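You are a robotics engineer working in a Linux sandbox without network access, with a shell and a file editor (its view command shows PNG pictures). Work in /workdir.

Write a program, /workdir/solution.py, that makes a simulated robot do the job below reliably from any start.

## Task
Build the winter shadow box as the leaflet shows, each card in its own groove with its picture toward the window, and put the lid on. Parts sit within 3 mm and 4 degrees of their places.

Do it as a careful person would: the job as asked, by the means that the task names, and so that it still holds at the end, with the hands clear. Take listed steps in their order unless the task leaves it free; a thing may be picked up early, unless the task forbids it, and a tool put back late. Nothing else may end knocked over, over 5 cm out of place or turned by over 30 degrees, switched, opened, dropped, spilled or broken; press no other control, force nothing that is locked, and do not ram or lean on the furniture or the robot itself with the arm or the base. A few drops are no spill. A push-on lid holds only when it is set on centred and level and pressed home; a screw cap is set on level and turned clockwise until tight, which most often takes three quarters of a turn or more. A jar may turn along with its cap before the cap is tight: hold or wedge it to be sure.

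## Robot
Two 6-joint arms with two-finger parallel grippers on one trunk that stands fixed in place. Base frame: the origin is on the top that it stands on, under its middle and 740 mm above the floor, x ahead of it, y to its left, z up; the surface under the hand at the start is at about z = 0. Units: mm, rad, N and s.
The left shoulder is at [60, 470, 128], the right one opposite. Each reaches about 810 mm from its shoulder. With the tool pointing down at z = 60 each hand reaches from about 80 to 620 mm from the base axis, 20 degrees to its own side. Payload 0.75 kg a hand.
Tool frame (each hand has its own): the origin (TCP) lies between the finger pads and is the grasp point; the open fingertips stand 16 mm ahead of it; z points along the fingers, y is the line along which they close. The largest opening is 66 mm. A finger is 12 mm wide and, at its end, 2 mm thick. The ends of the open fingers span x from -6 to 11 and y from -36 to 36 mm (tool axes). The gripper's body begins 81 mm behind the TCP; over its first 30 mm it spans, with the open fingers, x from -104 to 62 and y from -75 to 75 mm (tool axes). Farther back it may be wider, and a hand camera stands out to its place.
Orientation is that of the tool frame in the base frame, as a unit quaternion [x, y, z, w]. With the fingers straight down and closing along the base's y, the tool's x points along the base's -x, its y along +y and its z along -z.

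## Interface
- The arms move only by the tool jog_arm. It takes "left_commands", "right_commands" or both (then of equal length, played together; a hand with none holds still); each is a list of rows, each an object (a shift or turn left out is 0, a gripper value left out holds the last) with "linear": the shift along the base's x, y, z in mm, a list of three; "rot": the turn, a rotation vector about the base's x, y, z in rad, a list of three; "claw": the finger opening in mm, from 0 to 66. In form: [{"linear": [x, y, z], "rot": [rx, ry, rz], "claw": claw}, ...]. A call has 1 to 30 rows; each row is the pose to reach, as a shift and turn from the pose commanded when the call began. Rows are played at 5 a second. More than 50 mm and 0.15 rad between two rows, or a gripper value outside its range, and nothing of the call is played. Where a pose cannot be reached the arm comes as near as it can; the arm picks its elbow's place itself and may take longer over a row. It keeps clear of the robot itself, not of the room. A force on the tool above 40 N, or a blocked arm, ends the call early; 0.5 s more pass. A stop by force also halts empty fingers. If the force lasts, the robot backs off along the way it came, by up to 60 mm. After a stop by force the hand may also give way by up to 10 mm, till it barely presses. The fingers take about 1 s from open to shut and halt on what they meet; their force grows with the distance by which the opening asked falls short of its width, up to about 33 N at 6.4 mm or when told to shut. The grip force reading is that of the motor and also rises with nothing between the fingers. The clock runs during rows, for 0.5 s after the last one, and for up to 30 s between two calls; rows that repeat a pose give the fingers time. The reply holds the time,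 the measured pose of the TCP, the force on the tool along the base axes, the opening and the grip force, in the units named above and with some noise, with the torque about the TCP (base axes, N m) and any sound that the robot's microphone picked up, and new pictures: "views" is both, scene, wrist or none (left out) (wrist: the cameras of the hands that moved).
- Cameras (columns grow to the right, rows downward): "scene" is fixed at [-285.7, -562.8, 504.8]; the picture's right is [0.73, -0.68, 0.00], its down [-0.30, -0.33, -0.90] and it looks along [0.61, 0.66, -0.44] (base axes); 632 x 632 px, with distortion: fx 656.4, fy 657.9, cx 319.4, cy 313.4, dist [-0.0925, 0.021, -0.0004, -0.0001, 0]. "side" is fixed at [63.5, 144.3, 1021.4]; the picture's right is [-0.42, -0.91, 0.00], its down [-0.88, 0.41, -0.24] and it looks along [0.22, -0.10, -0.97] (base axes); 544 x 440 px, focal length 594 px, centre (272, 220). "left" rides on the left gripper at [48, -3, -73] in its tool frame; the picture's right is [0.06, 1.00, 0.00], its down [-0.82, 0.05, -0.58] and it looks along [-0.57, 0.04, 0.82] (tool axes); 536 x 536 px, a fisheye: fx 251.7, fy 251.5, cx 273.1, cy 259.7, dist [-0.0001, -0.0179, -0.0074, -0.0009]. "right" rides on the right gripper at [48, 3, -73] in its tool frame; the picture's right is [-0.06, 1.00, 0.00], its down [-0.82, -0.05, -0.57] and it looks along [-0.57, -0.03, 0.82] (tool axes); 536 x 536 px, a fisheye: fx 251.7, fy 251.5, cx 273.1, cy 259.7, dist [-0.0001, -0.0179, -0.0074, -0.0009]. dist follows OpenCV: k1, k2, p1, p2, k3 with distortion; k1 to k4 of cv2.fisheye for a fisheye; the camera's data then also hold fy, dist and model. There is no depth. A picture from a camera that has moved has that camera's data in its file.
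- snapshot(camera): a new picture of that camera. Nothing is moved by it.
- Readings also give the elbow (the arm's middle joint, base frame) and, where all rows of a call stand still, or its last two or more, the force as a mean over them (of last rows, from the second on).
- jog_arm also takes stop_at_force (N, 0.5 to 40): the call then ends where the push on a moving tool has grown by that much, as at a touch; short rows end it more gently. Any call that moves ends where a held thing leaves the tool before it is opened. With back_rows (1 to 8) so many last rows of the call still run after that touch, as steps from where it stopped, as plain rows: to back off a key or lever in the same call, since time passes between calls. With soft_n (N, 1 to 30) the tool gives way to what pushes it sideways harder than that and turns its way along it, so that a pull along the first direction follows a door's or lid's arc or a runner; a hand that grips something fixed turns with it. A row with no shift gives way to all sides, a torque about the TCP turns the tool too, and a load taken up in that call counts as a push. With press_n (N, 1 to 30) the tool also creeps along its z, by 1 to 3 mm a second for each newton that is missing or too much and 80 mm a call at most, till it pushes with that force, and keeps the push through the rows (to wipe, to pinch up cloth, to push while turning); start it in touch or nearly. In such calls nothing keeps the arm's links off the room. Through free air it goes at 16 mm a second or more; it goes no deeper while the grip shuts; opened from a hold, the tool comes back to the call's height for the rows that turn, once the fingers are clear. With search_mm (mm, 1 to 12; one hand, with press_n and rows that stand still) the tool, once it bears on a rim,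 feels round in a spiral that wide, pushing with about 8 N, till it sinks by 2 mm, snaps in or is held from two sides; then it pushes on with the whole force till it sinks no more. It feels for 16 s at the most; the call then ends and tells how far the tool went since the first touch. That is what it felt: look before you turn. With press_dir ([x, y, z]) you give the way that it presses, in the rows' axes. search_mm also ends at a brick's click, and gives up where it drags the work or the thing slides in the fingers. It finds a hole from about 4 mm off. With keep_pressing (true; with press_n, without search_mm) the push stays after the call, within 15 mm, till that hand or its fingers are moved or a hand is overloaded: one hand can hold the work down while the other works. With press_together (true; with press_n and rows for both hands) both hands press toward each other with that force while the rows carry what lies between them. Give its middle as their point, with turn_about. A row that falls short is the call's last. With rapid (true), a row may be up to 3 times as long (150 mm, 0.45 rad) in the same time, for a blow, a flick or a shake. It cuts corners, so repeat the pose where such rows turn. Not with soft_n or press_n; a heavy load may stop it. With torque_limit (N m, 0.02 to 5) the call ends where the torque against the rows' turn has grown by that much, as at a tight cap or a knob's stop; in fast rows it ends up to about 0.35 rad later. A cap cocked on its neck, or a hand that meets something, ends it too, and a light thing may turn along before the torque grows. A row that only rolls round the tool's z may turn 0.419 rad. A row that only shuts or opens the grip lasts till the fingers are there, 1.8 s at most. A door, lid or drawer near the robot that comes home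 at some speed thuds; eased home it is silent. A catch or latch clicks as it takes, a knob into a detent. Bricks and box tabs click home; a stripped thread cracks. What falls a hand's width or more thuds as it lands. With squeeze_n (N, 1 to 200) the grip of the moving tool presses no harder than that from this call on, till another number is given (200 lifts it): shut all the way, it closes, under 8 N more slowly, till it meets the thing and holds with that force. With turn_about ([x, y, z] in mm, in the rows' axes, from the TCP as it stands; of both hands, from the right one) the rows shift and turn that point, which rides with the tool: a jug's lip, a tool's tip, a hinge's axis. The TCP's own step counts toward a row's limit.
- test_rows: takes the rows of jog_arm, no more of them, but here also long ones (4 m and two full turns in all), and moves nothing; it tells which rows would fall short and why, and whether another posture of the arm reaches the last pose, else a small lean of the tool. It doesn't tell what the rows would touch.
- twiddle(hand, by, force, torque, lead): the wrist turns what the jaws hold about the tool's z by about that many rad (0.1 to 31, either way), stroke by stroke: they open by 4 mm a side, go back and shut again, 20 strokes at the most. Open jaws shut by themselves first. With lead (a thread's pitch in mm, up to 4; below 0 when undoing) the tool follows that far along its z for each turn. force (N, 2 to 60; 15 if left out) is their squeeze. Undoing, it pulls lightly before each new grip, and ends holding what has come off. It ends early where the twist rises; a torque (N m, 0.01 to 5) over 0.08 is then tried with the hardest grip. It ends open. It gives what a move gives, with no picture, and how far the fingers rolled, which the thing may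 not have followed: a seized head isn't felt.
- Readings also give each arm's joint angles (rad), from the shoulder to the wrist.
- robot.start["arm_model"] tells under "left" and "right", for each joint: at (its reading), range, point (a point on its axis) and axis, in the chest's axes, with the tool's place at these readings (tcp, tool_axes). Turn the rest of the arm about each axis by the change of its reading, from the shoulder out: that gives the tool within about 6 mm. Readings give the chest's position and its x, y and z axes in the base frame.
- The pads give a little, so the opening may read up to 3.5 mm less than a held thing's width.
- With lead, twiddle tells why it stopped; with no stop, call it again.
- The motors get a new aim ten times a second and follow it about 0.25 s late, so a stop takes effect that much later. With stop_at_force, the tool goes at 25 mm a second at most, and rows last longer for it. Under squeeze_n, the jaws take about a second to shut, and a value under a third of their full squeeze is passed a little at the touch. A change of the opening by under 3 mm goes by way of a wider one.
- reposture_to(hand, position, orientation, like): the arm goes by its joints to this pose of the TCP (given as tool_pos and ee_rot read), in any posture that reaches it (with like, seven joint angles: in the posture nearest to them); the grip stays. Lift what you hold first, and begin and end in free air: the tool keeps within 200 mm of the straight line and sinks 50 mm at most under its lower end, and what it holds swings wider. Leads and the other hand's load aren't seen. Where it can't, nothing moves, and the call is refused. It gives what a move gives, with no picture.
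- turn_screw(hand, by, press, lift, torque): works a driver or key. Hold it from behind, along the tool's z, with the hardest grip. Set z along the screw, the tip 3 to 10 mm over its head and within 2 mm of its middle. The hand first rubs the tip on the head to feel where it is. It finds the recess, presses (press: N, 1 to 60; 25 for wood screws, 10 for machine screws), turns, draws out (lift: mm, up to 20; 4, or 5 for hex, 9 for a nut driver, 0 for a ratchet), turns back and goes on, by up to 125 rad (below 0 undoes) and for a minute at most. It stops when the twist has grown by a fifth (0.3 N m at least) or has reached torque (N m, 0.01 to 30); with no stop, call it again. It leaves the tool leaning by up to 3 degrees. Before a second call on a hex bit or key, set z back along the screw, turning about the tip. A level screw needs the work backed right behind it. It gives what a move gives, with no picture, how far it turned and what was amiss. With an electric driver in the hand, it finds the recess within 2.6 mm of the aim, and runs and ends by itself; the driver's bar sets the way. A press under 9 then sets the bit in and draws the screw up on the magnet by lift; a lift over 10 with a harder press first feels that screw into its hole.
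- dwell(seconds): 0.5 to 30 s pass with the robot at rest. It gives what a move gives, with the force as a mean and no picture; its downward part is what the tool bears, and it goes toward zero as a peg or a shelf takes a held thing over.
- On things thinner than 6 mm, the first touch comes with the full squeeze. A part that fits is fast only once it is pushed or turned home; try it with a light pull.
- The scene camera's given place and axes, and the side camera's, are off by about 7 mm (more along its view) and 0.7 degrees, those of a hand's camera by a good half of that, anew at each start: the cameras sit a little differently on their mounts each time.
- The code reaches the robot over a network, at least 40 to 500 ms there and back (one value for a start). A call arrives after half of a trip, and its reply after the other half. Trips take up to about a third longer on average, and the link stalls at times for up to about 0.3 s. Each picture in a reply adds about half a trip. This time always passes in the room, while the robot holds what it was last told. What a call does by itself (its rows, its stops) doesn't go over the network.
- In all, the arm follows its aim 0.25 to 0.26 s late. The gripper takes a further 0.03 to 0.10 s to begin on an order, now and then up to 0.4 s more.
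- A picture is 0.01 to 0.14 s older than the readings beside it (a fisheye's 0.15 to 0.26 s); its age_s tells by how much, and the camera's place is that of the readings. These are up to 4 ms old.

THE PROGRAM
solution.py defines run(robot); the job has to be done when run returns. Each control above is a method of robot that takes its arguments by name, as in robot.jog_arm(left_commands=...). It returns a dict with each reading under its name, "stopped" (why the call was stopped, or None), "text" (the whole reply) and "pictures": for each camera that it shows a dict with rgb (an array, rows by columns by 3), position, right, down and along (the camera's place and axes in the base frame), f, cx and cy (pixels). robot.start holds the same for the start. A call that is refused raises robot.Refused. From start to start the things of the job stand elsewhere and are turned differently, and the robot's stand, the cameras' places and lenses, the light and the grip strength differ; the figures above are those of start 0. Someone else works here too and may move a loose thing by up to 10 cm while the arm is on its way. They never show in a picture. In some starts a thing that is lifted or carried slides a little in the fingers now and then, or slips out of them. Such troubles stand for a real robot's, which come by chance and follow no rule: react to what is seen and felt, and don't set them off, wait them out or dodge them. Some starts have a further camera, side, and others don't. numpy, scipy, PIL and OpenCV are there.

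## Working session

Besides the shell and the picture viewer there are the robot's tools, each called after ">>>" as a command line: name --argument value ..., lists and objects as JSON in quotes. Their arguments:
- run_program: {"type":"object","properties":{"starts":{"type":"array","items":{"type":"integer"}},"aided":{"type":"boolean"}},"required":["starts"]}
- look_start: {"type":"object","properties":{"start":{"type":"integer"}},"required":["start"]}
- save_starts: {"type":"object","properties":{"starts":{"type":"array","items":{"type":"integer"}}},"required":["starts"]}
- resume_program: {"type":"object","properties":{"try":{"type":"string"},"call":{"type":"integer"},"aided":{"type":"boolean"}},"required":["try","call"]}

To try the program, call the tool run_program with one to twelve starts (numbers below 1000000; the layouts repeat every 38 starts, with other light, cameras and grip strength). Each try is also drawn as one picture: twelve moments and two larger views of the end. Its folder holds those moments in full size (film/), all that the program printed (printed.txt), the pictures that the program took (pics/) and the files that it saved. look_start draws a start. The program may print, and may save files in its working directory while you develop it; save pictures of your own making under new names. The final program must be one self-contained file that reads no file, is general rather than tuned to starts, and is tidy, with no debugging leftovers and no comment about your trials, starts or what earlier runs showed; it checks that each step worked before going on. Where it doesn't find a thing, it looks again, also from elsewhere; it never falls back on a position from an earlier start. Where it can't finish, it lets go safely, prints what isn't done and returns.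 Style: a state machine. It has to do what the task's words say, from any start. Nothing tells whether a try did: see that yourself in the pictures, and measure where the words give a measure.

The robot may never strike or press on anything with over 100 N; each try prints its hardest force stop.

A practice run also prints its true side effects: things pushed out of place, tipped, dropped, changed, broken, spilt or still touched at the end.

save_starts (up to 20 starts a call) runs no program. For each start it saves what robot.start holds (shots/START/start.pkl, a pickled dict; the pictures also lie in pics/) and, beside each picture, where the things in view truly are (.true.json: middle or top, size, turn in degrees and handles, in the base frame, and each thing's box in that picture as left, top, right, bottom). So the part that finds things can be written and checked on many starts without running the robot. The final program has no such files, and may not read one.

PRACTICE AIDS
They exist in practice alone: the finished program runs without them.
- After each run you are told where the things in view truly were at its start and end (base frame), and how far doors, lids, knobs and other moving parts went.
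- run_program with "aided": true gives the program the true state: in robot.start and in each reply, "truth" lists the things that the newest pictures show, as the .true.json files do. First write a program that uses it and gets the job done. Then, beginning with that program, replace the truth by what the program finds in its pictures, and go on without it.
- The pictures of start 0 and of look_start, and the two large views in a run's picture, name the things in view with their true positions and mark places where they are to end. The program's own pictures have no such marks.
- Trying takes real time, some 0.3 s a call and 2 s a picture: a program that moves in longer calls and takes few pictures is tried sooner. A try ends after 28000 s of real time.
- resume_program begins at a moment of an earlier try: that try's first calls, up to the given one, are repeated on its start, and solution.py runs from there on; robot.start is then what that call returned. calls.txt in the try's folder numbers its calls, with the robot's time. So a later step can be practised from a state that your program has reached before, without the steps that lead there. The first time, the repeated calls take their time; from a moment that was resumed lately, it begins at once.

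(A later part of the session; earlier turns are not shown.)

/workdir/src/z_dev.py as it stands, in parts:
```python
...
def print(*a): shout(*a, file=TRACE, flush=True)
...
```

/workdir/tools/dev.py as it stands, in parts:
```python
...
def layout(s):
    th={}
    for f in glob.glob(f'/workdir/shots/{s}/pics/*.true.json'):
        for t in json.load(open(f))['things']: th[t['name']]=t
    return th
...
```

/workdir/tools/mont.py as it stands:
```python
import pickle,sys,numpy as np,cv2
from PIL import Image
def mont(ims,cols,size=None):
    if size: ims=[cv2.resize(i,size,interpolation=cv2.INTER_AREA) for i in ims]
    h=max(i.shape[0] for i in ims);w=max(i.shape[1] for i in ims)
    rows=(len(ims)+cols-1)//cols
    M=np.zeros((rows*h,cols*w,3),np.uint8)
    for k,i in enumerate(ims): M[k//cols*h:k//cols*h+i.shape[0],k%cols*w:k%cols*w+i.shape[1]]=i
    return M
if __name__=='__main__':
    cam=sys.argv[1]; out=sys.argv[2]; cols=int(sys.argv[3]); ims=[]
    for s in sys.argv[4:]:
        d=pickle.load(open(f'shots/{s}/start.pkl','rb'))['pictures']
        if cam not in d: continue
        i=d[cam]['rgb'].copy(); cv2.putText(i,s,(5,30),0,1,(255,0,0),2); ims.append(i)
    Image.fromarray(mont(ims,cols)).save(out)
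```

```bash
cd /workdir && cat src/d_chain.py src/e_belief.py src/f_arm.py
```

```text
# ------------------------------------------------------------------ kinematics

JOINTS = [0, 1, 3, 4, 5, 6]
SHOULDER = np.eye(6)[1]
WRIST = 200.0


class Chain:
    """The joints of one arm, from the model that the robot gives."""

    def __init__(self, model, chest):
        self.zero = np.array(model["at"])[JOINTS]
        self.points = apply(chest, np.array(model["point"])[JOINTS])
        self.axes = unit(np.array(model["axis"])[JOINTS] @ chest[:3, :3].T)
        self.limits = np.array(model["range"])[JOINTS]
        self.tool = chest @ pose(model["tcp"], nearest_rotation(np.array(model["tool_axes"]).T))
        self.shoulder = self.points[1]
        self.wrist = apply(self.tool, (0, 0, -WRIST))
        self.span = np.linalg.norm(np.diff([self.shoulder, self.points[2], self.wrist], axis=0), axis=1).sum()

    def links(self, q):
        frames = [np.eye(4)]
        for point, axis, angle in zip(self.points, self.axes, q - self.zero):
            step = turn(axis * angle)
            step[:3, 3] = point - step[:3, :3] @ point
            frames.append(frames[-1] @ step)
        return np.array(frames)

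    def forward(self, q):
        return self.links(q)[6] @ self.tool

    def jacobian(self, q):
        """The tool's pose, and its shift and turn along the base axes per turn of each joint."""
        frames = self.links(q)
        T = frames[6] @ self.tool
        axes = np.einsum("nij,nj->ni", frames[:6, :3, :3], self.axes)
        points = np.einsum("nij,nj->ni", frames[:6, :3, :3], self.points) + frames[:6, :3, 3]
        return T, np.vstack([np.cross(axes, T[:3, 3] - points).T, axes.T])

    def inverse(self, goal, seed=None):
        """Joints that reach goal, near seed or else in the usual posture; None if there are none."""
        wrist = apply(goal, (0, 0, -WRIST)) - self.shoulder
        if np.linalg.norm(wrist) > self.span - 2:
            return None
        q = self.usual(goal, wrist) if seed is None else np.array(seed, float)
        for _ in range(25):
            T, J = self.jacobian(q)
            step = np.linalg.solve(J, gap(T, goal))
            q += step / max(1, np.abs(step).max() / 0.4)
            if np.abs(step).max() < 1e-5:
                if seed is None:
                    q[[3, 5]] = (q[[3, 5]] + np.pi) % (2 * np.pi) - np.pi
                return q
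        return None

    def usual(self, goal, wrist):
        home = self.wrist - self.shoulder
        q = self.zero.copy()
        q[0] += np.arctan2(home[0] * wrist[1] - home[1] * wrist[0], home[:2] @ wrist[:2]) * self.axes[0, 2]
        T = self.forward(q)
        q[5] += np.arctan2(goal[:3, 0] @ T[:3, 1], goal[:3, 0] @ T[:3, 0]) * (self.axes[5] @ self.tool[:3, 2])
        return q

    def burden(self, q):
        """The moment of the arm's weight about each joint; about 1 at the shoulder at middle reach."""
        frames = self.links(q)
        axes = np.einsum("nij,nj->ni", frames[:6, :3, :3], self.axes)
        knots = [self.shoulder, apply(frames[3], self.points[2]), apply(frames[3], self.wrist), (frames[6] @ self.tool)[:3, 3]]
        moments = axes @ np.cross(np.diff(knots, axis=0), -Z).T / 300
        moments[2:, 0] = moments[3:, 1] = 0
        return moments @ (1, 0.62, 0.35)

    def bend(self, q):
        """How far the elbow is from stretched (rad); near that, small moves come out wrong."""
        return 2 * np.arccos(min(np.linalg.norm(apply(self.links(q)[3], self.wrist) - self.shoulder) / self.span, 1))

    def room(self, q):
        """How far the joints are from their ends, a stretched elbow and a straight wrist (rad)."""
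        return min((q - self.limits[:, 0]).min(), (self.limits[:, 1] - q).min(), self.bend(q) - 0.15, q[4] - 0.2)


# ------------------------------------------------------------------ what is known about the room

class Thing:
    """A thing on the table. size is half its length, half its width and its height."""

    def __init__(self, name, shape, size, outlines):
        self.name, self.shape, self.size, self.outlines = name, shape, size, outlines
        self.modes = np.zeros(len(shape.mode_spread))
        self.pose = self.last = None

    def levels(self):
        """Sets of level edges by which the thing can be picked out from above."""
        sets = [[e for e in self.shape.edges if e.tag.startswith(tag)] for tag in self.outlines]
        return [edges for edges in sets if len(edges) >= 4]


def variances(mm, degrees):
    return np.diag(np.r_[np.broadcast_to(mm, 3), np.broadcast_to(degrees, 3) * DEG] ** 2)


class Belief:
    """One Kalman filter over the things' poses and the errors in the arms' readings.

    An arm's error has three parts: offsets of its joints, a fixed error of its hand, and
    a sway that changes as it moves.
    """

    SWAY = variances(0.6, 0.18)
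    ON_TABLE = variances((60, 60, 1.2), (0.6, 0.6, 25))
    FIT_FLOOR = variances(0.15, 0.06)

    def __init__(self):
        self.slots, self.errors = {}, {}
        self.covariance = np.zeros((0, 0))

    def enter(self, key, covariance):
        """Adds six unknowns, or forgets what was known about them."""
        if key not in self.slots:
            self.slots[key] = slice(len(self.covariance), len(self.covariance) + 6)
            self.covariance = np.pad(self.covariance, (0, 6))
        slot = self.slots[key]
        self.covariance[slot], self.covariance[:, slot] = 0, 0
        self.covariance[slot, slot] = covariance

    def enter_arm(self, side):
        offsets = np.diag(np.array([0.025, 0.02, 0.025, 0.045, 0.045, 0.045]) ** 2)
        for part, covariance in (("joints", offsets), ("hand", variances(1.5, 0.4)), ("sway", self.SWAY)):
            self.enter((side, part), covariance)
            self.errors[side, part] = np.zeros(6)

    def remember(self):
        poses = {key: key.pose for key in self.slots if key not in self.errors}
        return self.covariance.copy(), {key: value.copy() for key, value in self.errors.items()}, poses

    def recall(self, memory, doubted):
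        """Goes back to what was known before a wrong find."""
        covariance, self.errors, poses = memory
        self.covariance = np.pad(covariance, (0, len(self.covariance) - len(covariance)))
        for thing, T in poses.items():
            thing.pose = T
        doubted.pose = None

    def loosen(self, thing, mm, degrees):
        """Allows for the thing having slid on the table."""
        slot = self.slots[thing]
        self.covariance[slot, slot] += variances((mm, mm, 0.05 * mm), (0.1 * degrees, 0.1 * degrees, degrees))

    def turn_round(self, thing):
        """Swaps the front and the back of a thing that looks nearly alike from both."""
        signs = np.ones(len(self.covariance))
        signs[self.slots[thing]] = (-1, -1, 1, -1, -1, 1)
        self.covariance *= np.outer(signs, signs)
        thing.pose, thing.modes = thing.pose @ turn(np.pi * Z), -thing.modes[::-1]

    def arm_moved(self, side, travel):
        kept, slot = np.exp(-travel / 0.6), self.slots[side, "sway"]
        self.errors[side, "sway"] *= kept
        self.covariance[slot] *= kept
        self.covariance[:, slot] *= kept
        self.covariance[slot, slot] += (1 - kept ** 2) * self.SWAY

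    def offsets(self, side):
        """The joints' offsets, and the hand's pose on the model's tool."""
        return self.errors[side, "joints"], from_six(self.errors[side, "hand"] + self.errors[side, "sway"])

    def sensitivity(self, arm, T):
        """How a pose T, seen from the arm's camera, shifts and turns with each of the arm's errors."""
        H = np.zeros((6, len(self.covariance)))
        tool, J = arm.chain.jacobian(arm.q + self.errors[arm.side, "joints"])
        lever = -adjoint(inv(T) @ arm.tool())
        H[:, self.slots[arm.side, "joints"]] = lever @ np.kron(np.eye(2), tool[:3, :3].T) @ J
        H[:, self.slots[arm.side, "hand"]] = H[:, self.slots[arm.side, "sway"]] = lever
        return H

    def expect(self, arm, thing):
        """The thing's pose in the arm's camera frame, its sensitivity and its covariance."""
        H = self.sensitivity(arm, thing.pose)
        H[:, self.slots[thing]] = np.eye(6)
        return inv(arm.camera()) @ thing.pose, H, H @ self.covariance @ H.T + self.FIT_FLOOR

    def surprise(self, arm, thing, fit):
        T, _, S = self.expect(arm, thing)
        miss = to_six(inv(T) @ fit.pose)
        return miss @ np.linalg.solve(np.eye(6) + fit.information @ S, fit.information @ miss)

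    def place(self, arm, thing, fit):
        """Takes in a thing that was found anew."""
        seen = arm.camera() @ fit.pose
        thing.pose = standing(*seen[:2, 3], yaw_of(seen), -0.5)
        self.enter(thing, self.ON_TABLE)
        self.learn(arm, thing, fit)

    def learn(self, arm, thing, fit):
        done = np.zeros(len(self.covariance))
        for _ in range(3):
            T, H, S = self.expect(arm, thing)
            gain = self.covariance @ H.T @ np.linalg.solve(np.eye(6) + fit.information @ S, fit.information)
            step = gain @ (to_six(inv(T) @ fit.pose) + H @ done) - done
            done += step
            for key, slot in self.slots.items():
                if key in self.errors:
                    self.errors[key] += step[slot]
                elif key.pose is not None:
                    key.pose = key.pose @ from_six(step[slot])
        self.covariance -= gain @ H @ self.covariance
        self.covariance = (self.covariance + self.covariance.T) / 2
        thing.modes = fit.modes


# ------------------------------------------------------------------ the arms

class Trouble(Exception):
    """A step did not work out."""


class Stopped(Trouble):
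    """The robot ended a move early."""


class Stuck(Trouble):
    """Trying again would not help."""


class Arm:
    """Moves one hand to true poses. It leads each soft joint by its sag and its friction."""

    SAG = np.array([0, 22, 8.8, 29, 27, 0]) * 1e-3
    DRAG = np.array([2, 8, 5, 2.3, 2.8, 2.2]) * 1e-3
    JERK = 2e-3
    TEAMS = [[j for j in range(6) if n >> j & 1] for n in range(1, 64)]

    def __init__(self, robot, side, belief):
        self.robot, self.side, self.belief = robot, side, belief
        start = robot.start
        chest = pose(start["chest position"], np.array(start["chest axes"], float).T)
        self.chain = Chain(start["arm_model"][side], chest)
        belief.enter_arm(side)
        self.q = np.array(start[side + "_joint angles"])[JOINTS]
        self.read(start)
        self.trim = np.zeros((2, 6))
        self.aim = self.q + self.lead(self.q, np.zeros(6, int))
        self.command = self.chain.forward(self.aim)
        self.mount = inv(self.read_pose) @ Picture(start["pictures"][side]).read_pose
        self.load, self.in_step = None, False

    def read(self, reply):
        self.read_pose = pose(reply[self.side + "_tool_pos"], Rotation.from_quat(reply[self.side + "_ee_rot"]).as_matrix())
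        coarse = np.array(reply[self.side + "_joint angles"])[JOINTS]
        fine = self.chain.inverse(self.read_pose, coarse)
        q = coarse if fine is None else fine
        self.belief.arm_moved(self.side, np.linalg.norm(q - self.q))
        self.q, self.width, self.force = q, reply[self.side + "_width"], np.array(reply[self.side + "_force"])

    def wake(self):
        """Makes a small move to a given pose, after which the commanded pose is known."""
        for step in ((0, 0, 10), (0, 0, -10), (15, 0, -25), (0, 20, -25), (0, -20, -25)):
            goal = pose(step) @ self.read_pose
            try:
                reply = self.robot.reposture_to(hand=self.side, position=goal[:3, 3].tolist(),
                                                orientation=Rotation.from_matrix(goal[:3, :3]).as_quat().tolist())
            except self.robot.Refused:
                print('  refused', self.side, step) #D
                continue
            self.read(reply)
            self.command = self.read_pose if reply["stopped"] else goal
            self.aim, self.in_step = self.chain.inverse(self.command, self.q), not reply["stopped"]
            return

    def tool(self, q=None):
        offsets, hand = self.belief.offsets(self.side)
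        return self.chain.forward((self.q if q is None else q) + offsets) @ hand

    def camera(self):
        return self.tool() @ self.mount

    def solve(self, T, seed=None):
        """Joint readings at which the hand truly is at T, or None."""
        offsets, hand = self.belief.offsets(self.side)
        q = self.chain.inverse(T @ inv(hand), None if seed is None else seed + offsets)
        return None if q is None else q - offsets

    def room(self, T):
        q = self.solve(T)
        return -1.0 if q is None else self.chain.room(q)

    def jog(self, rows, **options):
        try:
            reply = self.robot.jog_arm(**{self.side + "_commands": rows}, **options)
        except self.robot.Refused as refusal:
            raise Trouble(f"a move was refused: {refusal}") from None
        self.read(reply)
        return reply

    def snapshot(self):
        return Picture(self.jog([{"linear": [0, 0, 0]}], views="wrist")["pictures"][self.side])

    def picture(self):
        pic = self.snapshot()
        pic.leave_out([apply(inv(self.mount), corners) for corners in gripper_outlines(self.width)])
        return pic

    def play(self, aims, claw=None, **options):
        """Sends joint aims as rows; rows are put in between where two lie far apart."""
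        poses, last = [], self.command
        for T in map(self.chain.forward, aims):
            step = gap(last, T)
            count = int(max(np.linalg.norm(step[:3]) / 45, np.linalg.norm(step[3:]) / 0.14)) + 1
            poses += [between(last, T, (k + 1) / count) for k in range(count)]
            last = T
        for first in range(0, len(poses), 30):
            part = poses[first:first + 30]
            rows = [{"linear": step[:3].tolist(), "rot": step[3:].tolist()} for step in (gap(self.command, T) for T in part)]
            for row in rows if claw is not None else ():
                row["claw"] = float(claw)
            reply = self.jog(rows, **options)
            if reply["stopped"]:
                self.command, self.aim, self.in_step = self.read_pose, self.q.copy(), False
                raise Stopped(reply["stopped"])
            self.command = part[-1]
        self.aim = np.array(aims[-1])

    def lead(self, q, heading):
        """How far the aims must lie beyond the joints while these turn the given ways."""
        burden = self.chain.burden(q)
        drag = self.DRAG + 0.01 * SHOULDER * np.abs(burden)
        return heading * drag - self.SAG * burden + np.where(heading, self.trim[(heading + 1) // 2, range(6)], self.trim.mean(0))

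    def follow(self, path, claw=None, learn=True, **options):
        """Takes the joints through the readings in path; a joint that need not turn keeps its aim."""
        start, turning_point, heading, aims = self.q.copy(), self.q.copy(), np.zeros(6, int), []
        for q in path:
            moving = np.abs(q - turning_point) > 0.0005
            heading[moving], turning_point[moving] = np.sign(q - turning_point)[moving], q[moving]
            aims.append(np.where(heading, q, start) + self.lead(q, heading))
        self.play(aims + [aims[-1]], claw, **options)
        if learn:
            short, stuck = path[-1] - self.q, np.abs(self.q - start) < 0.0008
            change = np.where(stuck, 0.5 * short + 0.001 * heading, 0.35 * short) * np.abs(heading)
            self.trim[(heading + 1) // 2, range(6)] += change
            self.trim = np.clip(self.trim, -0.012, 0.012)

    def line(self, goals, pace=12.0):
        """Joint readings along straight lines through the goals, pace mm a row."""
        path, last = [self.q], self.tool()
        for goal in goals:
            step = gap(last, goal)
            count = int(max(np.linalg.norm(step[:3]), 300 * np.linalg.norm(step[3:])) / pace) + 1
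            for k in range(count):
                q = self.solve(between(last, goal, (k + 1) / count), path[-1])
                if q is None or self.chain.room(q) < 0:
                    raise Trouble(f"the {self.side} arm cannot reach")
                path.append(q)
            last = goal
        return path[1:]

    def go(self, *goals, pace=12.0, **options):
        self.follow(self.line(goals, pace), **options)

    def levers(self, frame):
        """Shift and turn of a frame that rides on the tool, in its own axes, per turn of each joint."""
        tool, J = self.chain.jacobian(self.q + self.belief.offsets(self.side)[0])
        return adjoint(inv(self.tool() @ frame) @ pose(tool[:3, 3])) @ J

    def miss(self, goal, frame):
        """What is left to go until a frame that rides on the tool is at goal: mm and degrees in its axes."""
        return to_six(inv(self.tool() @ frame) @ goal) / [1, 1, 1, DEG, DEG, DEG]

    def nudge(self, miss, frame, tolerance, **options):
        """Makes up for a small miss with as few joints as will do, since each joint moves in jerks."""
        J = self.levers(frame) / np.array([1, 1, 1, DEG, DEG, DEG])[:, None] / np.array(tolerance)[:, None]
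        wanted, choices = miss / tolerance, []
        for team in self.TEAMS:
            step = np.zeros(6)
            step[team] = np.linalg.solve(J[:, team].T @ J[:, team] + 1e3 * np.eye(len(team)), J[:, team].T @ wanted)
            left = np.maximum(np.abs(wanted - J @ step) - 0.4, 0)
            choices.append((20 * left @ left + ((self.JERK * J[:, team]) ** 2).sum(), step))
        step = min(choices, key=lambda choice: choice[0])[1]
        count = int(np.abs(step).max() / 0.008) + 2
        self.follow(np.linspace(self.q, self.q + step, count + 1)[1:], **options)

    def settle(self, goal, frame, tolerance, tries=12):
        """Corrects until a frame that rides on the tool is within tolerance of goal."""
        for n in range(tries + 1):
            miss = self.miss(goal, frame)
            if (np.abs(miss) <= np.multiply(tolerance, 1 + 0.1 * max(n - 6, 0))).all():
                return True
            if n < tries:
                self.nudge(miss, frame, tolerance)
        return False

    def grip(self, opening, **options):
        self.play([self.aim] * 3, opening, **options)
```

```bash
cd /workdir && cat src/g_room.py src/h_cards.py src/i_plan.py
```

```text
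# ------------------------------------------------------------------ finding things and keeping clear of them

FINGER_BALLS = np.array([(3, s * y, z, r) for s in (-1, 1) for y, z, r in ((1, 10, 7), (6, -15, 15))]
                        + [(x, s * 14, -50, 19) for s in (-1, 1) for x in (-16, 11)], float)
BODY_BALLS = np.array([(x, y, -98, 24) for x in (-20, 8) for y in (-56, -20, 20, 56)]
                      + [(53, 0, -86, 18), (-60, 0, -115, 30), (-92, 0, -118, 34), (0, 0, -150, 48), (0, 0, -200, 45)], float)
POST = [(pose(), ((-45, -45, 0), (45, 45, 100))), (pose(100 * Z) @ turn(-18 * DEG * Y), ((-25, -25, 0), (25, 25, 600)))]
GOOD_FIT, FAIR_FIT = 0.62, 0.5


def hand_axes(heading, tilt=0.0, lean=0.0):
    """Fingers down and tilted toward heading, the camera on the side away from it; lean is across that."""
    return turn(heading * Z) @ turn(-tilt * Y) @ turn(lean * X) @ turn(np.pi * Y)


def arm_balls(arm, q, width, load=None):
    """Middles and radii of balls that cover the fingers (tips first), the hand, its load and the forearm."""
    balls = np.vstack([FINGER_BALLS + np.outer(np.sign(FINGER_BALLS[:, 1]), (0, width / 2, 0, 0)), BODY_BALLS])
    if load is not None:
        balls = np.vstack([balls, np.c_[apply(load.pose, load.outline), np.ones(len(load.outline))]])
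    T = arm.tool(q)
    elbow = apply(arm.chain.links(q)[3], arm.chain.points[2])
    forearm = np.linspace(apply(T, (0, 0, -WRIST)), elbow, 5)[1:]
    return np.c_[np.vstack([apply(T, balls[:, :3]), forearm]), np.r_[balls[:, 3], [40] * 4]]


def distance_apart(balls, others):
    return (np.linalg.norm(balls[:, None, :3] - others[:, :3], axis=2) - balls[:, None, 3] - others[:, 3]).min()


def distance_to_boxes(balls, boxes):
    distances = []
    for frame, (low, high) in boxes:
        local = apply(inv(frame), balls[:, :3])
        outside = np.maximum(np.subtract(low, local), np.subtract(local, high))
        distances.append(np.linalg.norm(np.maximum(outside, 0), axis=1) + np.minimum(outside.max(1), 0) - balls[:, 3])
    return np.min(distances)


class Room:
    """The two arms, and the things as far as they have been found."""

    def __init__(self, robot):
        self.belief = Belief()
        self.arms = {side: Arm(robot, side, self.belief) for side in ("left", "right")}
        self.case = Thing("case", case_shape(), (74, 53, RIM), ["rim"])
        self.racks = [Thing("rack", rack_shape([True] * 4), (*RACK[:2], 114), ["top", "block"]) for _ in range(2)]
        self.lid = Thing("lid", lid_shape(), (*LID[:2], KNOB[1]), ["plate"])
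        self.things = [self.case, *self.racks, self.lid]

    def other(self, arm):
        return self.arms["right" if arm.side == "left" else "left"]

    # ---- clearance

    def obstacles(self):
        """Boxes round the post, the table, the things, and the leaflet that leans back behind them."""
        found = [t for t in self.things if t.pose is not None]
        boxes = [*POST, (pose(), ((-2000, -2000, -500), (2000, 2000, 0 if len(found) == len(self.things) else 150)))]
        boxes += [(t.pose, ((-t.size[0], -t.size[1], 0), t.size)) for t in found]
        corners = [apply(t.pose, grid((-1, 1), (-1, 1), [0]) * t.size) for t in found if t is not self.lid]
        corners = np.vstack([[400, 0, 0], *corners])
        foot = pose((corners[:, 0].max() + 12, corners[:, 1].min() - 20, 0))
        return boxes + [(foot @ turn(31 * DEG * Y), ((0, 0, 0), (2000, 2000, 335)))]

    def clearance(self, arm, q, obstacles=None):
        balls = arm_balls(arm, q, arm.width, arm.load)
        other = self.other(arm)
        return min(distance_apart(balls, arm_balls(other, other.q, other.width, other.load)) - 10,
                   distance_to_boxes(balls, obstacles or self.obstacles()))

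    def route(self, arm, start, goal, depth=3):
        """Joint readings from start to goal, lifted over whatever is in the way."""
        obstacles = self.obstacles()
        count = int(np.abs((goal - start) * [16, 16, 14, 9, 9, 8]).max()) + 1
        path = np.linspace(start, goal, count + 1)
        clear = np.array([self.clearance(arm, q, obstacles) for q in path])
        wanted = np.minimum(np.interp(np.arange(count + 1), [0, 2, max(count - 2, 2.1), max(count, 2.2)],
                                      [clear[0] - 3, 18, 18, clear[-1] - 3]), 18)
        worst = (clear - wanted).argmin()
        if clear[worst] >= wanted[worst] or worst in (0, count):
            return list(path[1:])
        if depth == 0:
            if clear[worst] < min(4, clear[0] - 3, clear[-1] - 3):
                raise Trouble(f"the {arm.side} arm has no free way")
            return list(path[1:])
        nudges = [(0, -a, b, 0, -c, 0) for a in (0.06, 0.15, 0.3) for b in (-0.1, 0, 0.1, 0.25) for c in (0, 0.2)]
        choices = [path[worst] + nudge for nudge in np.array(nudges) if arm.chain.room(path[worst] + nudge) > 0.03]
        via = max(choices or [path[worst]],
                  key=lambda q: min(self.clearance(arm, q, obstacles), 35) - 20 * np.linalg.norm(q - path[worst]))
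        return self.route(arm, start, via, depth - 1) + self.route(arm, via, goal, depth - 1)

    def travel(self, arm, goal, claw=None):
        q = arm.solve(goal)
        if q is None or arm.chain.room(q) < 0:
            raise Trouble(f"the {arm.side} arm cannot reach")
        arm.follow(self.route(arm, arm.q, q), claw)

    def park(self, arm):
        out = 1 if arm.side == "left" else -1
        goal = pose((250, 500 * out, 330)) @ hand_axes(0, 10 * DEG)
        if np.linalg.norm(gap(arm.tool(), goal)[:3]) > 60:
            self.travel(arm, goal)

    def rise(self, arm):
        """Lifts the hand and its load straight up till they are over all things, or as far as the arm reaches."""
        balls = arm_balls(arm, arm.q, arm.width, arm.load)[:-4]
        for height in np.arange(150 - (balls[:, 2] - balls[:, 3]).min(), 3, -10):
            if arm.room(raised(arm.tool(), height)) > 0.02:
                return arm.go(raised(arm.tool(), height), pace=8, learn=False)

    def is_free(self, arm, goal):
        q = arm.solve(goal)
        return q is not None and arm.chain.room(q) > 0.1 and self.clearance(arm, q) > 25

    def vantage(self, arm, point, distance, headings, tilts=(0, 12, 25, 40)):
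        """A free pose from which the arm's camera has point in the middle of its open view."""
        for tilt in tilts:
            for heading in headings:
                away = unit((point - arm.chain.shoulder) * [1, 1, 0])
                axes = turn(np.cross(away, Z) * tilt * DEG) @ hand_axes(heading)
                goal = pose(point - apply(axes, arm.mount[:3, 3] + [-0.08 * distance, 0, distance])) @ axes
                if self.is_free(arm, goal):
                    return goal
        return None

    def face_view(self, arm, card):
        """A free pose from which the arm's camera sees the face of a card in the other hand, or None."""
        middle = apply(card, (0, 0, CARD_HEIGHT / 2))
        for skew, distance, tilt, way, side in grid((20, 35, 45, 55, 62), (190, 250), (60, 48), (1, -1), (1, -1)):
            axes = hand_axes(yaw_of(card) + (90 * side + way * skew) * DEG, tilt * DEG)
            goal = pose(middle - apply(axes, arm.mount[:3, 3] + [-0.14 * distance, 0, distance])) @ axes
            if self.is_free(arm, goal):
                return goal
        return None

    # ---- looking

    def calibrate_hand(self, arm):
        """Finds where the camera sits on the hand, from the fingers in its picture."""
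        fit = best_fit(arm.snapshot(), finger_shape(arm.width), inv(arm.mount), np.zeros(0),
                       spread(3, 0.3, about=arm.mount[:3, 3]))
        if fit.score > GOOD_FIT:
            arm.mount = inv(fit.pose)
        return fit.score > GOOD_FIT

    def blockers(self, arm, thing):
        """Boxes that may hide the thing from the arm's camera."""
        to_camera = inv(arm.camera())
        boxes = [(to_camera @ t.pose, t.shape.boxes) for t in self.things if t.pose is not None and t is not thing]
        return boxes + [(to_camera @ a.tool() @ a.load.pose, a.load.boxes) for a in self.arms.values()
                        if a.load is not None and a.load is not thing]

    def track(self, arm, thing, pic, slid=1.0):
        """Measures a thing that is expected within about slid mm of its last place."""
        expected, _, covariance = self.belief.expect(arm, thing)
        blockers = self.blockers(arm, thing)
        for mm in (slid, 6.0):
            loose = 2 * covariance + variances((mm, mm, 0.3), (0.1, 0.1, 0.4 * mm))
            fit = best_fit(pic, thing.shape, expected, thing.modes, np.linalg.inv(loose), blockers)
            if fit.score > FAIR_FIT:
                self.belief.loosen(thing, 0.1, 0.03)
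                if self.belief.surprise(arm, thing, fit) > 25:
                    self.belief.loosen(thing, 3 * mm, mm)
                self.belief.learn(arm, thing, fit)
                return fit
        return None

    def measure(self, arm, thing, pic):
        """Tracks a thing; one that is not there counts as lost."""
        fit = self.track(arm, thing, pic)
        if fit is None:
            thing.last, thing.pose = thing.pose, None
            raise Trouble(f"the {thing.name} is not where it was")
        return fit

    def put(self, thing, T):
        """Takes in a thing at the pose at which a hand has it."""
        thing.pose = T
        self.belief.enter(thing, variances(3, 1.5))

    def search(self, arm, pic, thing, centre, radius):
        """The best fit of a thing anywhere within radius of centre, or None."""
        camera, fits = arm.camera(), []
        for level in thing.levels():
            pivot = pose((0, 0, level[0].a[2]))
            for _, place in sweep(pic, camera, level, centre, radius, np.arange(0, 180, 4) * DEG):
                if any(t is not thing and t.pose is not None and np.linalg.norm(gap(t.pose, place)[:2]) < 90
                       for t in self.things):
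                    continue
                H = adjoint(inv(pivot)) @ self.belief.sensitivity(arm, place)
                unsure = np.sqrt(np.diag(H @ self.belief.covariance @ H.T))
                tilt = np.hypot(unsure[3:5] / DEG, 0.8)
                information = spread((3, 3, np.hypot(unsure[2], 2)), (*tilt, 2), about=pivot[:3, 3])
                for T in (place, place @ turn(np.pi * Z)):
                    if thing.last is None or T[:3, 0] @ thing.last[:3, 0] > 0:
                        fits.append(best_fit(pic, thing.shape, inv(camera) @ T, 0 * thing.modes, information,
                                             self.blockers(arm, thing)))
        return max(fits, key=lambda fit: fit.score, default=None)

    def view_pose(self, arm, thing, distance, headings=None, aside=(0, 0)):
        """A pose from which the arm's camera sees the thing, or None."""
        point = apply(thing.pose, (*aside, 0.7 * thing.size[2]))
        now = yaw_of(arm.tool()) + np.pi
        if headings is None:
            headings = sorted(yaw_of(thing.pose) + np.pi / 2 * np.arange(4), key=lambda h: -np.cos(h - now))
        goals = (self.vantage(arm, point, scale * distance, headings) for scale in (1, 1.25, 1.6))
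        return next((goal for goal in goals if goal is not None), None)

    def view(self, arm, thing, distance, headings=None, aside=(0, 0)):
        """Takes the arm's camera to where it sees the thing, and a picture from there."""
        goal = self.view_pose(arm, thing, distance, headings, aside)
        if goal is None:
            raise Trouble(f"the {arm.side} arm cannot get a view of the {thing.name}")
        self.travel(arm, goal)
        return arm.picture()

    def card_seen(self, arm, pic, holder):
        """The pose of the card in the holder's fingers, from the other arm's picture of its face."""
        held = holder.load.pose
        pad = apply(inv(held), PAD)
        fit = swivel_fit(pic, card_shape(), inv(arm.camera()) @ holder.tool(), held, pad,
                         spread((4, 1.5, 4), (0.7, 3.5, 0.6), about=pad), (0, 7, -7, 14, -14, 21, -21, 28),
                         self.blockers(arm, holder.load))
        print('  card fit', round(fit.score, 2)); dev_fit('card', fit, card_shape()) #D
        if fit.score < FAIR_FIT:
            raise Trouble("cannot make out the card in the other hand")
        return arm.camera() @ fit.pose

    def discover(self, arm, pic, thing, centre, radius):
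        """Looks for a thing in the picture, and keeps the find only if a closer look bears it out."""
        fit = self.search(arm, pic, thing, centre, radius)
        if fit is None or not convincing(thing, fit):
            return False
        memory = self.belief.remember()
        self.belief.place(arm, thing, fit)
        try:
            if self.track(arm, thing, self.view(arm, thing, 230), 3.0):
                return True
        except Stopped:
            raise
        except Trouble:
            pass
        self.belief.recall(memory, thing)
        return False

    def scan(self, arm, spots, wanted):
        """Looks down at one spot after another until the wanted things are found."""
        for spot in spots:
            again = True
            while again and any(t.pose is None for t in wanted):
                out = -np.pi / 2 if arm.side == "left" else np.pi / 2
                goal = self.vantage(arm, np.array([*spot, 60.0]), 340, (out, 0.6 * out, 0))
                if goal is None:
                    break
                self.travel(arm, goal)
                pic, q, again = arm.picture(), arm.q.copy(), False
                for thing in wanted:
                    if thing.pose is None and not again:
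                        again = self.discover(arm, pic, thing, spot, 220)
                        if (arm.q != q).any():
                            break


def swivel_fit(pic, shape, hand, held, pivot, information, angles, blockers=()):
    """The best fit of a held thing that may have swivelled between the pads, about a point of its own."""
    starts = [hand @ about(apply(held, pivot), angle * DEG * Y) @ held for angle in angles]
    return max((best_fit(pic, shape, start, np.zeros(0), information, blockers) for start in starts),
               key=lambda fit: fit.score)


def convincing(thing, fit):
    matched, shown = fit.support.get("knob", (0, 0))
    return fit.score > 0.56 and (thing.name != "lid" or matched > 0.5 * shown > 0)


# ------------------------------------------------------------------ the cards

# The leaflet's cards from the back wall to the window, each with the tone of its frame against
# the rack's wood: log brightness, red over green and blue over green.
CARDS = {"foil": (0.14, 0.0, 0.05), "sky": (-0.56, -0.42, 0.66), "mountain": (-0.1, 0.07, 0.62),
         "forest": (-0.6, -0.6, -0.1), "village": (-0.41, 0.68, 0.14), "snowman": (0.2, -0.13, 0.21),
         "tree": (-0.58, 0.18, -0.07), "arch": (-0.11, 0.07, -0.41)}
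PAD = np.array([2.7, 0, 12.0])


def tone_misfits(pic, rack, fit):
    """For each slot of a rack seen from the front, how far its card's tone is from each of the leaflet's cards."""
    eye, run = inv(fit.pose)[:3, 3], np.linspace(-55, 55, 23)

    def tone(points, lean=0.0):
        points = np.array(points, float)
        uv = pic.project(apply(fit.pose, points[~hidden(points, eye, rack.shape.boxes)] + lean * Y))
        uv = uv[pic.inside(pic.free, uv)]
        if len(uv) < 6:
            raise Trouble("the cards do not show well enough")
        red, green, blue = np.median(pic.sample(pic.log, uv[None])[0], 0)
        return np.array([(red + green + blue) / 3, red - green, blue - green])

    wood = tone([(x, y, RACK[2]) for x in run for y in (-70, -40, 0, 40)])
    tones = [tone([(x, y - 1, SLOT_FLOOR + CARD_HEIGHT - 5) for x in run], 0.95 * lean) - wood
             for y, lean in zip(SLOTS, fit.modes)]
    return np.linalg.norm((np.array(tones)[:, None] - list(CARDS.values())) * [0.3, 1, 1], axis=2)


def far_corner(pic, card, end):
    """Follows a card's top edge, seen edge-on, away from the camera to where it ends.

    card is the expected pose in the camera's frame. Gives the least and the most pixels by which
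    the end may lie beyond the expected corner, or None where the edge does not show.
    """
    def size(colour):
        return np.sqrt(0.35 * colour.mean(-1) ** 2 + 3 * colour.var(-1))

    shifts = np.arange(-45, 30)
    near, far = apply(card, [(end * CARD_HALF, 0, CARD_HEIGHT), (-end * CARD_HALF, 0, CARD_HEIGHT)])
    line = np.linspace(near, far + 1.5 * (far - near), 201)
    run = np.r_[0, np.cumsum(np.linalg.norm(np.diff(pic.project(line), axis=0), axis=1))]
    points = np.column_stack([np.interp(run[80] + shifts, run, column) for column in line.T])
    pixel = np.linalg.norm(points, axis=1)[:, None] / pic.focal[0]
    uv = np.array([pic.project(points + side * (1 + 2.2 * pixel) * card[:3, 1]) for side in (0, -1, 1)])
    middle, left, right = pic.sample(pic.log, uv)
    behind, bleed = (left + right) / 2, 2 * ndtr(-1 / (1.15 * pixel))
    own = (middle - bleed * behind) / (1 - bleed)
    contrast = np.minimum(size(middle - behind), np.maximum(size(middle - left), size(middle - right)))
    colour, totals = np.median(own[:8], 0), [0.0]
    for k in range(len(shifts)):
        vote = np.clip((min(contrast[k], 0.16) - size(own[k] - colour) * (1 - bleed[k, 0])) / 0.05, -1, 1)
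        colour += 0.15 * max(vote, 0) * (own[k] - colour)
        totals.append(totals[-1] + vote)
        if max(totals) > 8 and totals[-1] < max(totals) - 3:
            break
    ends = shifts[0] + np.nonzero(np.array(totals) > max(totals) - 1.5)[0]
    return np.array([ends.min(), ends.max()]) if max(totals) > 8 else None


def in_grip(T, ideal):
    """A card's pose in the tool frame once the pads have turned and shifted it into their own plane."""
    return ideal @ from_six(to_six(inv(ideal) @ T) * [1, 0, 1, 0, 1, 0])


class Load:
    """What a hand holds: its pose in the tool frame and the box round it.

    For a card, corner is where far_corner finds its end as long as it does not slip.
    """

    def __init__(self, T, box):
        self.pose, self.boxes = T, np.array([box], float)
        self.outline = grid(*(np.linspace(a, b, int((b - a) / 40) + 2) for a, b in zip(*box)))
        self.corner = 0.0


# ------------------------------------------------------------------ choosing grips

Grip = namedtuple("Grip", "end tilt offset depth")
Hold = namedtuple("Hold", "arm grip")
TOP_GRIPS = [Grip(end, tilt, offset, 14)
             for tilt, offset in ((0, 32), (10, 25), (15, 20), (20, 20), (-10, 50), (20, 45), (30, 45)) for end in (1, -1)]
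SIDE_GRIPS = [Grip(end, tilt, 57, depth) for tilt, depth in ((75, 27), (65, 22), (55, 18)) for end in (1, -1)]
MEETINGS = grid((10, 25, 0), (20, 100, -60, 180), (280, 360, 200, 420), np.arange(0, 360, 20))


def grip_pose(grip):
    """The tool in the card's frame: its camera at one end of the card, its body tilted toward that end."""
    axes = hand_axes(np.pi if grip.end > 0 else 0, grip.tilt * DEG)
    return pose((grip.end * grip.offset, 0, CARD_HEIGHT - grip.depth)) @ axes @ pose((-PAD[0], 0, -16))


def grip_of(held):
    """The grip in which a card lies at a pose in the tool frame."""
    tool = inv(held)
    end, tip = int(np.sign(tool[0, 0])), apply(tool, (PAD[0], 0, 16))
    return Grip(end, np.arctan2(-end * tool[0, 2], -tool[2, 2]) / DEG, end * tip[0], CARD_HEIGHT - tip[2])


def knob_pose(heading, tilt):
    """The tool in the lid's frame."""
    return pose((0, 0, KNOB[1] - 8)) @ hand_axes(heading, tilt * DEG) @ pose((-PAD[0], 0, -8))


def dipped(card, end, degrees):
    """A card's pose, turned in its plane about the lower corner at one end so that the other corner rises."""
    return card @ about((end * CARD_HALF, 0, 0), end * degrees * DEG * Y)


def backed(tool, distance):
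    return tool @ pose((0, 0, -distance))


def hands_apart(*holds):
    """The gap between two hands that hold the same card."""
    hand = np.vstack([FINGER_BALLS, BODY_BALLS])
    return distance_apart(*(np.c_[apply(grip_pose(hold.grip), hand[:, :3]), hand[:, 3]] for hold in holds))


class Planner:
    """Finds grips with which the arms can do a step, for the things as they stand now."""

    def __init__(self, room):
        self.room, self.obstacles = room, room.obstacles()
        self.reached = {}

    def joints(self, arm, tool):
        key = arm.side, tool.tobytes()
        if key not in self.reached:
            self.reached[key] = arm.solve(tool)
        return self.reached[key]

    def balls(self, arm, tool):
        return arm_balls(arm, self.joints(arm, tool), 18)

    def can(self, arm, *tools, margin=0.08, bend=0.0):
        """Whether the arm's joints and its body have room with its hand at each of these poses."""
        for tool in tools:
            q = self.joints(arm, tool)
            if (q is None or arm.chain.room(q) < margin or arm.chain.bend(q) < bend
                    or distance_to_boxes(self.balls(arm, tool)[4:], self.obstacles) < 3):
                return False
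        return True

    def aloft(self, hold, card, margin=0.08):
        """The tool's pose for a card held high; the card is dipped as far as the wrist needs."""
        tools = (dipped(card, hold.grip.end, dip) @ grip_pose(hold.grip) for dip in (4, 15, 25))
        return next((tool for tool in tools if self.can(hold.arm, tool, margin=margin)), None)

    def can_pick(self, hold, slot):
        G = grip_pose(hold.grip)
        return self.can(hold.arm, slot @ G, raised(slot, 45) @ G) and self.aloft(hold, raised(slot, 140)) is not None

    def can_seat(self, hold, seat, margin=0.08, bend=0.0):
        arm, grip = hold
        G = grip_pose(grip)
        return (-16 < grip.tilt < 36 and 4 < grip.depth < 24 and grip.offset < 58
                and self.can(arm, raised(seat, 4) @ G, dipped(raised(seat, 120), grip.end, 4) @ G, margin=margin, bend=bend)
                and self.aloft(hold, raised(seat, 130), margin) is not None)

    def meeting(self, giver, taker):
        """A pose in the air at which one hand can take a card from the other, or None."""
        Gg, Gt = grip_pose(giver.grip), grip_pose(taker.grip)
        if giver.arm is taker.arm or hands_apart(giver, taker) < 15:
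            return None
        for margin in (0.3, 0.15):
            for dip, y, x, yaw in MEETINGS:
                card = dipped(standing(x, y, yaw * DEG, 168), taker.grip.end, dip)
                if (self.can(giver.arm, card @ Gg, backed(card @ Gg, 40), margin=margin)
                        and self.can(taker.arm, card @ Gt, card @ pose(30 * Z) @ Gt, margin=margin)
                        and self.side_view(taker, card) is not None
                        and distance_apart(self.balls(giver.arm, card @ Gg)[-4:], self.balls(taker.arm, card @ Gt)[-4:]) > 60):
                    return card
        return None

    def side_view(self, hold, card):
        """A pose near the grip from which the hand sees the face of a card in the air."""
        tools = (card @ pose((0, aside, 45)) @ grip_pose(hold.grip) for aside in (-90, 90))
        return max((tool for tool in tools if self.can(hold.arm, tool)), key=hold.arm.room, default=None)

    def holds(self, grips):
        return [Hold(arm, grip) for grip in grips for arm in self.room.arms.values()]

    def chains(self, first, last):
        """Series of holds that lead from one of first to one of last, the shortest first."""
        yield from ([hold] for hold in first if hold in last)
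        pairs = sorted(([giver, taker] for taker in last for giver in first), key=lambda pair: -min(hands_apart(*pair), 30))
        yield from (pair for pair in pairs if self.meeting(*pair) is not None)
        for taker in last:
            for middle in self.holds(SIDE_GRIPS):
                if self.meeting(middle, taker) is not None:
                    yield from ([giver, middle, taker] for giver in first if self.meeting(giver, middle) is not None)

    def chain(self, first, seat):
        """Holds by which a card gets to its seat: few of them, the last with a well bent elbow."""
        for bend, most in ((0.85, 1), (0.7, 1), (0.6, 2), (0, 3)):
            last = [hold for hold in self.holds(TOP_GRIPS) + first if self.can_seat(hold, seat, bend=bend)]
            if most > 1 or set(first) & set(last):
                holds = next(self.chains(first, list(dict.fromkeys(last))), None)
                if holds is not None and len(holds) <= most:
                    return holds
        raise Trouble("no grip takes the card to its groove")

    def lid_move(self, start, goals, arms):
        """An arm, a grip and one of the goals such that the lid can go from start to there; or None."""
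        for bend, tilt in grid((0.8, 0.55), (0, 15, 30)):
            choices = []
            for arm in arms:
                for G in (knob_pose(heading, tilt) for heading in np.arange(8) * np.pi / 4):
                    if self.can(arm, start @ G, raised(start, 150 - start[2, 3]) @ G, margin=0.15):
                        choices += [(min(arm.room(start @ G), arm.room(goal @ G)), arm, G, goal) for goal in goals
                                    if self.can(arm, raised(goal, 11) @ G, margin=0.15, bend=bend)
                                    and self.can(arm, goal @ G, raised(goal, 45) @ G, margin=0.15)]
            if choices:
                return max(choices, key=lambda choice: choice[0])[1:]
        return None
```

```bash
cd /workdir && cat src/z_dev.py tools/dev.py tools/lv.py tools/ed.py tools/build.py; ls tools exp; ls runs/018_start15 runs/018_start15/pics | head -80
```

```text
# ---- development only
import pickle, time, traceback
np.set_printoptions(suppress=True, precision=2, linewidth=200)
LOG = []
shout = print
TRACE = open('trace.txt', 'w')
def print(*a): shout(*a, file=TRACE, flush=True)
def dev_shape(sh): return dict(points=sh.points, along=sh.along, bright=sh.bright, tags=sh.tags, index=sh.index, modes=sh.modes, boxes=sh.boxes, mode_spread=sh.mode_spread, facing=sh.facing)
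ARMS = {}
_init = Arm.__init__
def init(self, robot, side, belief): _init(self, robot, side, belief); ARMS[side] = self
Arm.__init__ = init
_snap = Arm.snapshot
def snap(self):
    reply = self.robot.jog_arm(**{self.side + "_commands": [{"linear": [0, 0, 0]}]}, views="wrist"); self.read(reply)
    d = reply["pictures"][self.side]; pic = Picture(d); pic.n = len([l for l in LOG if l['kind'] == 'pic'])
    LOG.append(dict(kind='pic', n=pic.n, side=self.side, t=reply['t'], q=self.q.copy(), width=self.width, mount=self.mount, tool=self.tool(),
                    data={k: v for k, v in d.items() if k != 'rgb'}, png=cv2.imencode('.png', pic.rgb)[1], truth=reply.get('truth'),
                    load=None if self.load is None else self.load.pose, tools={k: (a.tool(), a.width) for k, a in ARMS.items()}))
    return pic
Arm.snapshot = snap
_best = best_fit
def best_fit(pic, shape, start, modes, information, blockers=()):
    f = _best(pic, shape, start, modes, information, blockers); pic.last = (shape, start, modes, information, blockers); return f
_learn = Belief.learn
def learn(self, arm, thing, fit):
    T = self.expect(arm, thing)[0]; before = thing.pose; sur = self.surprise(arm, thing, fit)
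    _learn(self, arm, thing, fit)
    n = len([l for l in LOG if l['kind'] == 'pic']) - 1
    top = pose((0, 0, thing.size[2]))
    print(f'  pic{n} {arm.side[0]} {thing.name} {fit.score:.2f} miss', to_six(inv(T @ top) @ fit.pose @ top) * [1, 1, 1, 57, 57, 57], f'sur {sur:.0f} at', thing.pose[:3, 3].round(1), round(yaw_of(thing.pose) / DEG, 1), fit.modes.round(1) if len(fit.modes) else '')
    LOG.append(dict(kind='fit', n=n, name=thing.name, fit=tuple(fit), expected=T, shape=dev_shape(thing.shape), pose=thing.pose))
Belief.learn = learn
def dev_fit(name, fit, shape):
    LOG.append(dict(kind='fit', n=len([l for l in LOG if l['kind'] == 'pic']) - 1, name=name, fit=tuple(fit), expected=None, shape=dev_shape(shape), pose=None))
_play = Arm.play
def play(self, aims, claw=None, **o):
    q0 = self.q.copy()
    try: _play(self, aims, claw, **o)
    finally: LOG.append(dict(kind='move', side=self.side, q0=q0, q=self.q.copy(), aim=np.array(aims[-1]), rows=len(aims), width=self.width, tool=self.tool(), command=self.command, read=self.read_pose))
Arm.play = play
def run(robot):
    t0 = time.process_time()
    try: (experiment if 'experiment' in globals() else job_run)(robot)
    except Exception: print(traceback.format_exc()); shout(traceback.format_exc()[-160:])
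    pickle.dump(LOG, open('log.pkl', 'wb'))
    T = open('trace.txt').read()
    shout(T.splitlines()[-1][:60], '| push', T.count('== push_card'), 'insp', T.count('== inspect_card'), 'back', T.count('== back_out'), 'HO', T.count('== hand_over'), 'setbacks', [l[9:70] for l in T.splitlines() if l.startswith('setback')])
import sys,pickle,glob,json,time
import numpy as np
from PIL import Image
np.set_printoptions(suppress=True,precision=2,linewidth=220)
for f in sorted(glob.glob('/workdir/src/[a-y]_*.py')): exec(compile(open(f).read(),f,'exec'))
from mont import mont
def overlay(pic,items,sc=2,img=None,mask=None):
    if img is None: img=cv2.resize(pic.rgb,None,fx=sc,fy=sc,interpolation=cv2.INTER_CUBIC)
    for shape,T,modes,*c in items:
        v=sight(pic,shape,T,np.zeros(len(shape.mode_spread)) if modes is None else modes)
        for u in (v.uv+.5)*sc-.5: cv2.circle(img,tuple(np.round(u*16).astype(int)),10 if sc>1 else 4,c[0] if c else (0,255,0),-1,cv2.LINE_AA,4)
    return img
def save(ims,cols,name='a'): Image.fromarray(mont(ims,cols)).save(f'/workdir/v/{name}.png')
def label(i,t): cv2.putText(i,str(t),(5,22),0,0.6,(255,0,0),2); return i
def shot(s): return pickle.load(open(f'/workdir/shots/{s}/start.pkl','rb'))
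def layout(s):
    th={}
    for f in glob.glob(f'/workdir/shots/{s}/pics/*.true.json'):
        for t in json.load(open(f))['things']: th[t['name']]=t
    return th
def tpose(t): return standing(*t['centre'][:2],t['yaw']*DEG)
def sup(f): return ' '.join(f'{k}:{a:.0f}/{b:.0f}' for k,(a,b) in sorted(f.support.items()))
class Log:
    def __init__(s,d):
        s.L=pickle.load(open(glob.glob(f'/workdir/runs/{d}/log.pkl')[0],'rb')); s.pics={l['n']:l for l in s.L if l['kind']=='pic'}
    def pic(s,n,mask=True):
        l=s.pics[n]; p=Picture(dict(l['data'],rgb=cv2.imdecode(l['png'],1)))
        if mask: p.leave_out([apply(inv(l['mount']),c) for c in gripper_outlines(l['width'])])
        return p
    def fits(s,n): return [l for l in s.L if l['kind']=='fit' and l['n']==n]
def mkshape(d):
    sh=Shape.__new__(Shape); sh.facing=0*d['points']; sh.__dict__.update(d); return sh
"""lv.py cols scale crop run:n,n,n ...   (crop x0,y0,x1,y1 or -; n- = no overlay)"""
from dev import *
cols,sc=int(sys.argv[1]),float(sys.argv[2]); crop=[0,0,536,536] if sys.argv[3]=='-' else list(map(int,sys.argv[3].split(',')))
ims=[]
for a in sys.argv[4:]:
    d,ns=a.split(':'); g=Log(d)
    for n in ns.split(','):
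        raw=n.endswith('-'); n=int(n.rstrip('-')); p=g.pic(n); F=[] if raw else g.fits(n)
        im=overlay(p,[(mkshape(f['shape']),f['fit'][0],f['fit'][1],(0,255,0) if i%2==0 else (255,0,255)) for i,f in enumerate(F)],sc=sc)
        c=[int(v*sc) for v in crop]
        ims.append(label(np.ascontiguousarray(im[c[1]:c[3],c[0]:c[2]]),f'{d[4:]} {n} '+' '.join('%.2f'%f['fit'][2] for f in F)))
save(ims,cols)
def sub(p,a,b):
    p='/workdir/src/'+p+'.py'; s=open(p).read(); assert s.count(a)==1,(p,a,s.count(a)); open(p,'w').write(s.replace(a,b))
def cut(p,a,b,new):
    p='/workdir/src/'+p+'.py'; s=open(p).read(); i=s.index(a); j=len(s) if b is None else s.index(b,i); open(p,'w').write(s[:i]+new+s[j:])
import sys,glob
s=''.join(open(f).read() for f in sorted(glob.glob('/workdir/src/[a-y]_*.py')))
if len(sys.argv)==1: s=''.join(l for l in s.splitlines(True) if not l.rstrip().endswith('#D'))
else:
    s=s.replace('\ndef run(robot):','\ndef job_run(robot):')+open('/workdir/src/z_dev.py').read()
    if sys.argv[1]!='dev': s+='\n\n'+open(sys.argv[1]).read()
compile(s,'solution.py','exec'); open('/workdir/solution.py','w').write(s); print(s.count('\n'),'lines')
exp:
lid.py
lid1.py
pick.py
servo.py
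servo2.py
survey.py

tools:
arm.py
base0.py
base1.py
build.py
c1.py
c2.py
c3.py
c4.py
cv.py
dev.py
ed.py
f1.py
f2.py
f3.py
f4.py
f5.py
fc.py
fct.py
feas.py
g1.py
g2.py
g3.py
g4.py
g5.py
geo.py
h1.py
hand1.py
hand1t.py
hand2t.py
kin.py
l1.py
l2.py
l3.py
l4.py
lv.py
m1.py
m2.py
m3.py
m4.py
m5.py
mont.py
mv.py
nc.py
p1.py
p2.py
p3.py
p4.py
p5.py
show.py
sl.py
st.py
summ.py
summ2.py
t1.py
t2.py
t3.py
t4.py
t5.py
t6.py
t7.py
t8.py
t9.py
runs/018_start15:
calls.txt
film
film.png
log.pkl
pics
printed.txt
solution.py
trace.txt

runs/018_start15/pics:
000_left.json
000_left.png
000_right.json
000_right.png
000_scene.json
000_scene.png
000_side.json
000_side.png
002_left.json
002_left.png
005_right.json
005_right.png
010_left.json
010_left.png
013_left.json
013_left.png
015_left.json
015_left.png
019_left.json
019_left.png
022_left.json
022_left.png
024_left.json
024_left.png
027_left.json
027_left.png
031_left.json
031_left.png
035_right.json
035_right.png
038_right.json
038_right.png
043_left.json
043_left.png
046_left.json
046_left.png
049_left.json
049_left.png
052_left.json
052_left.png
056_right.json
056_right.png
059_right.json
059_right.png
063_left.json
063_left.png
066_left.json
066_left.png
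070_right.json
070_right.png
073_right.json
073_right.png
077_left.json
077_left.png
079_left.json
079_left.png
083_right.json
083_right.png
087_left.json
087_left.png
090_left.json
090_left.png
094_right.json
094_right.png
098_left.json
098_left.png
100_left.json
100_left.png
104_right.json
```

```bash
cd /workdir/tools && python3 lv.py 3 1.2 - 018_start15:16,17,20,21,24,27 && python3 -c "
from dev import *
th=layout(15)
for k,t in th.items(): print(k,t['centre'],t['yaw'])
"; cat ../runs/018_start15/printed.txt | tail -5
```

```text
shadow box case [174.0, 96.0, 66.0] -175.0
foil card [248.0, 303.0, 61.0] -89.0
sky card [184.0, -93.0, 61.0] -77.0
mountain card [128.0, 300.0, 61.0] -89.0
forest card [262.0, -76.0, 61.0] -77.0
village card [208.0, 302.0, 61.0] -89.0
snowman card [145.0, -102.0, 61.0] -77.0
tree card [223.0, -84.0, 61.0] -77.0
arch card [168.0, 301.0, 61.0] -89.0
shadow box lid [330.0, -262.0, 17.0] -167.0
slotted rack [189.0, 301.0, 10.0] -89.0
leaflet [561.0, 120.0, 131.0] -86.0
lock bar [337.0, -374.0, 10.0] -90.0
letter u block [222.0, -381.0, 12.0] -93.0
Not done: the foil card, the sky card, the mountain card, th | push 0 insp 0 back 0 HO 0 setbacks ['the case is not where it was', 'the case is not where it was', 'the rack is not where it was', 'the rack is not where it was', 'the case is not where it was', 'the case is not where it was', 'the rack is not where it was', 'the case is not where it was', 'the case is not where it was']
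```

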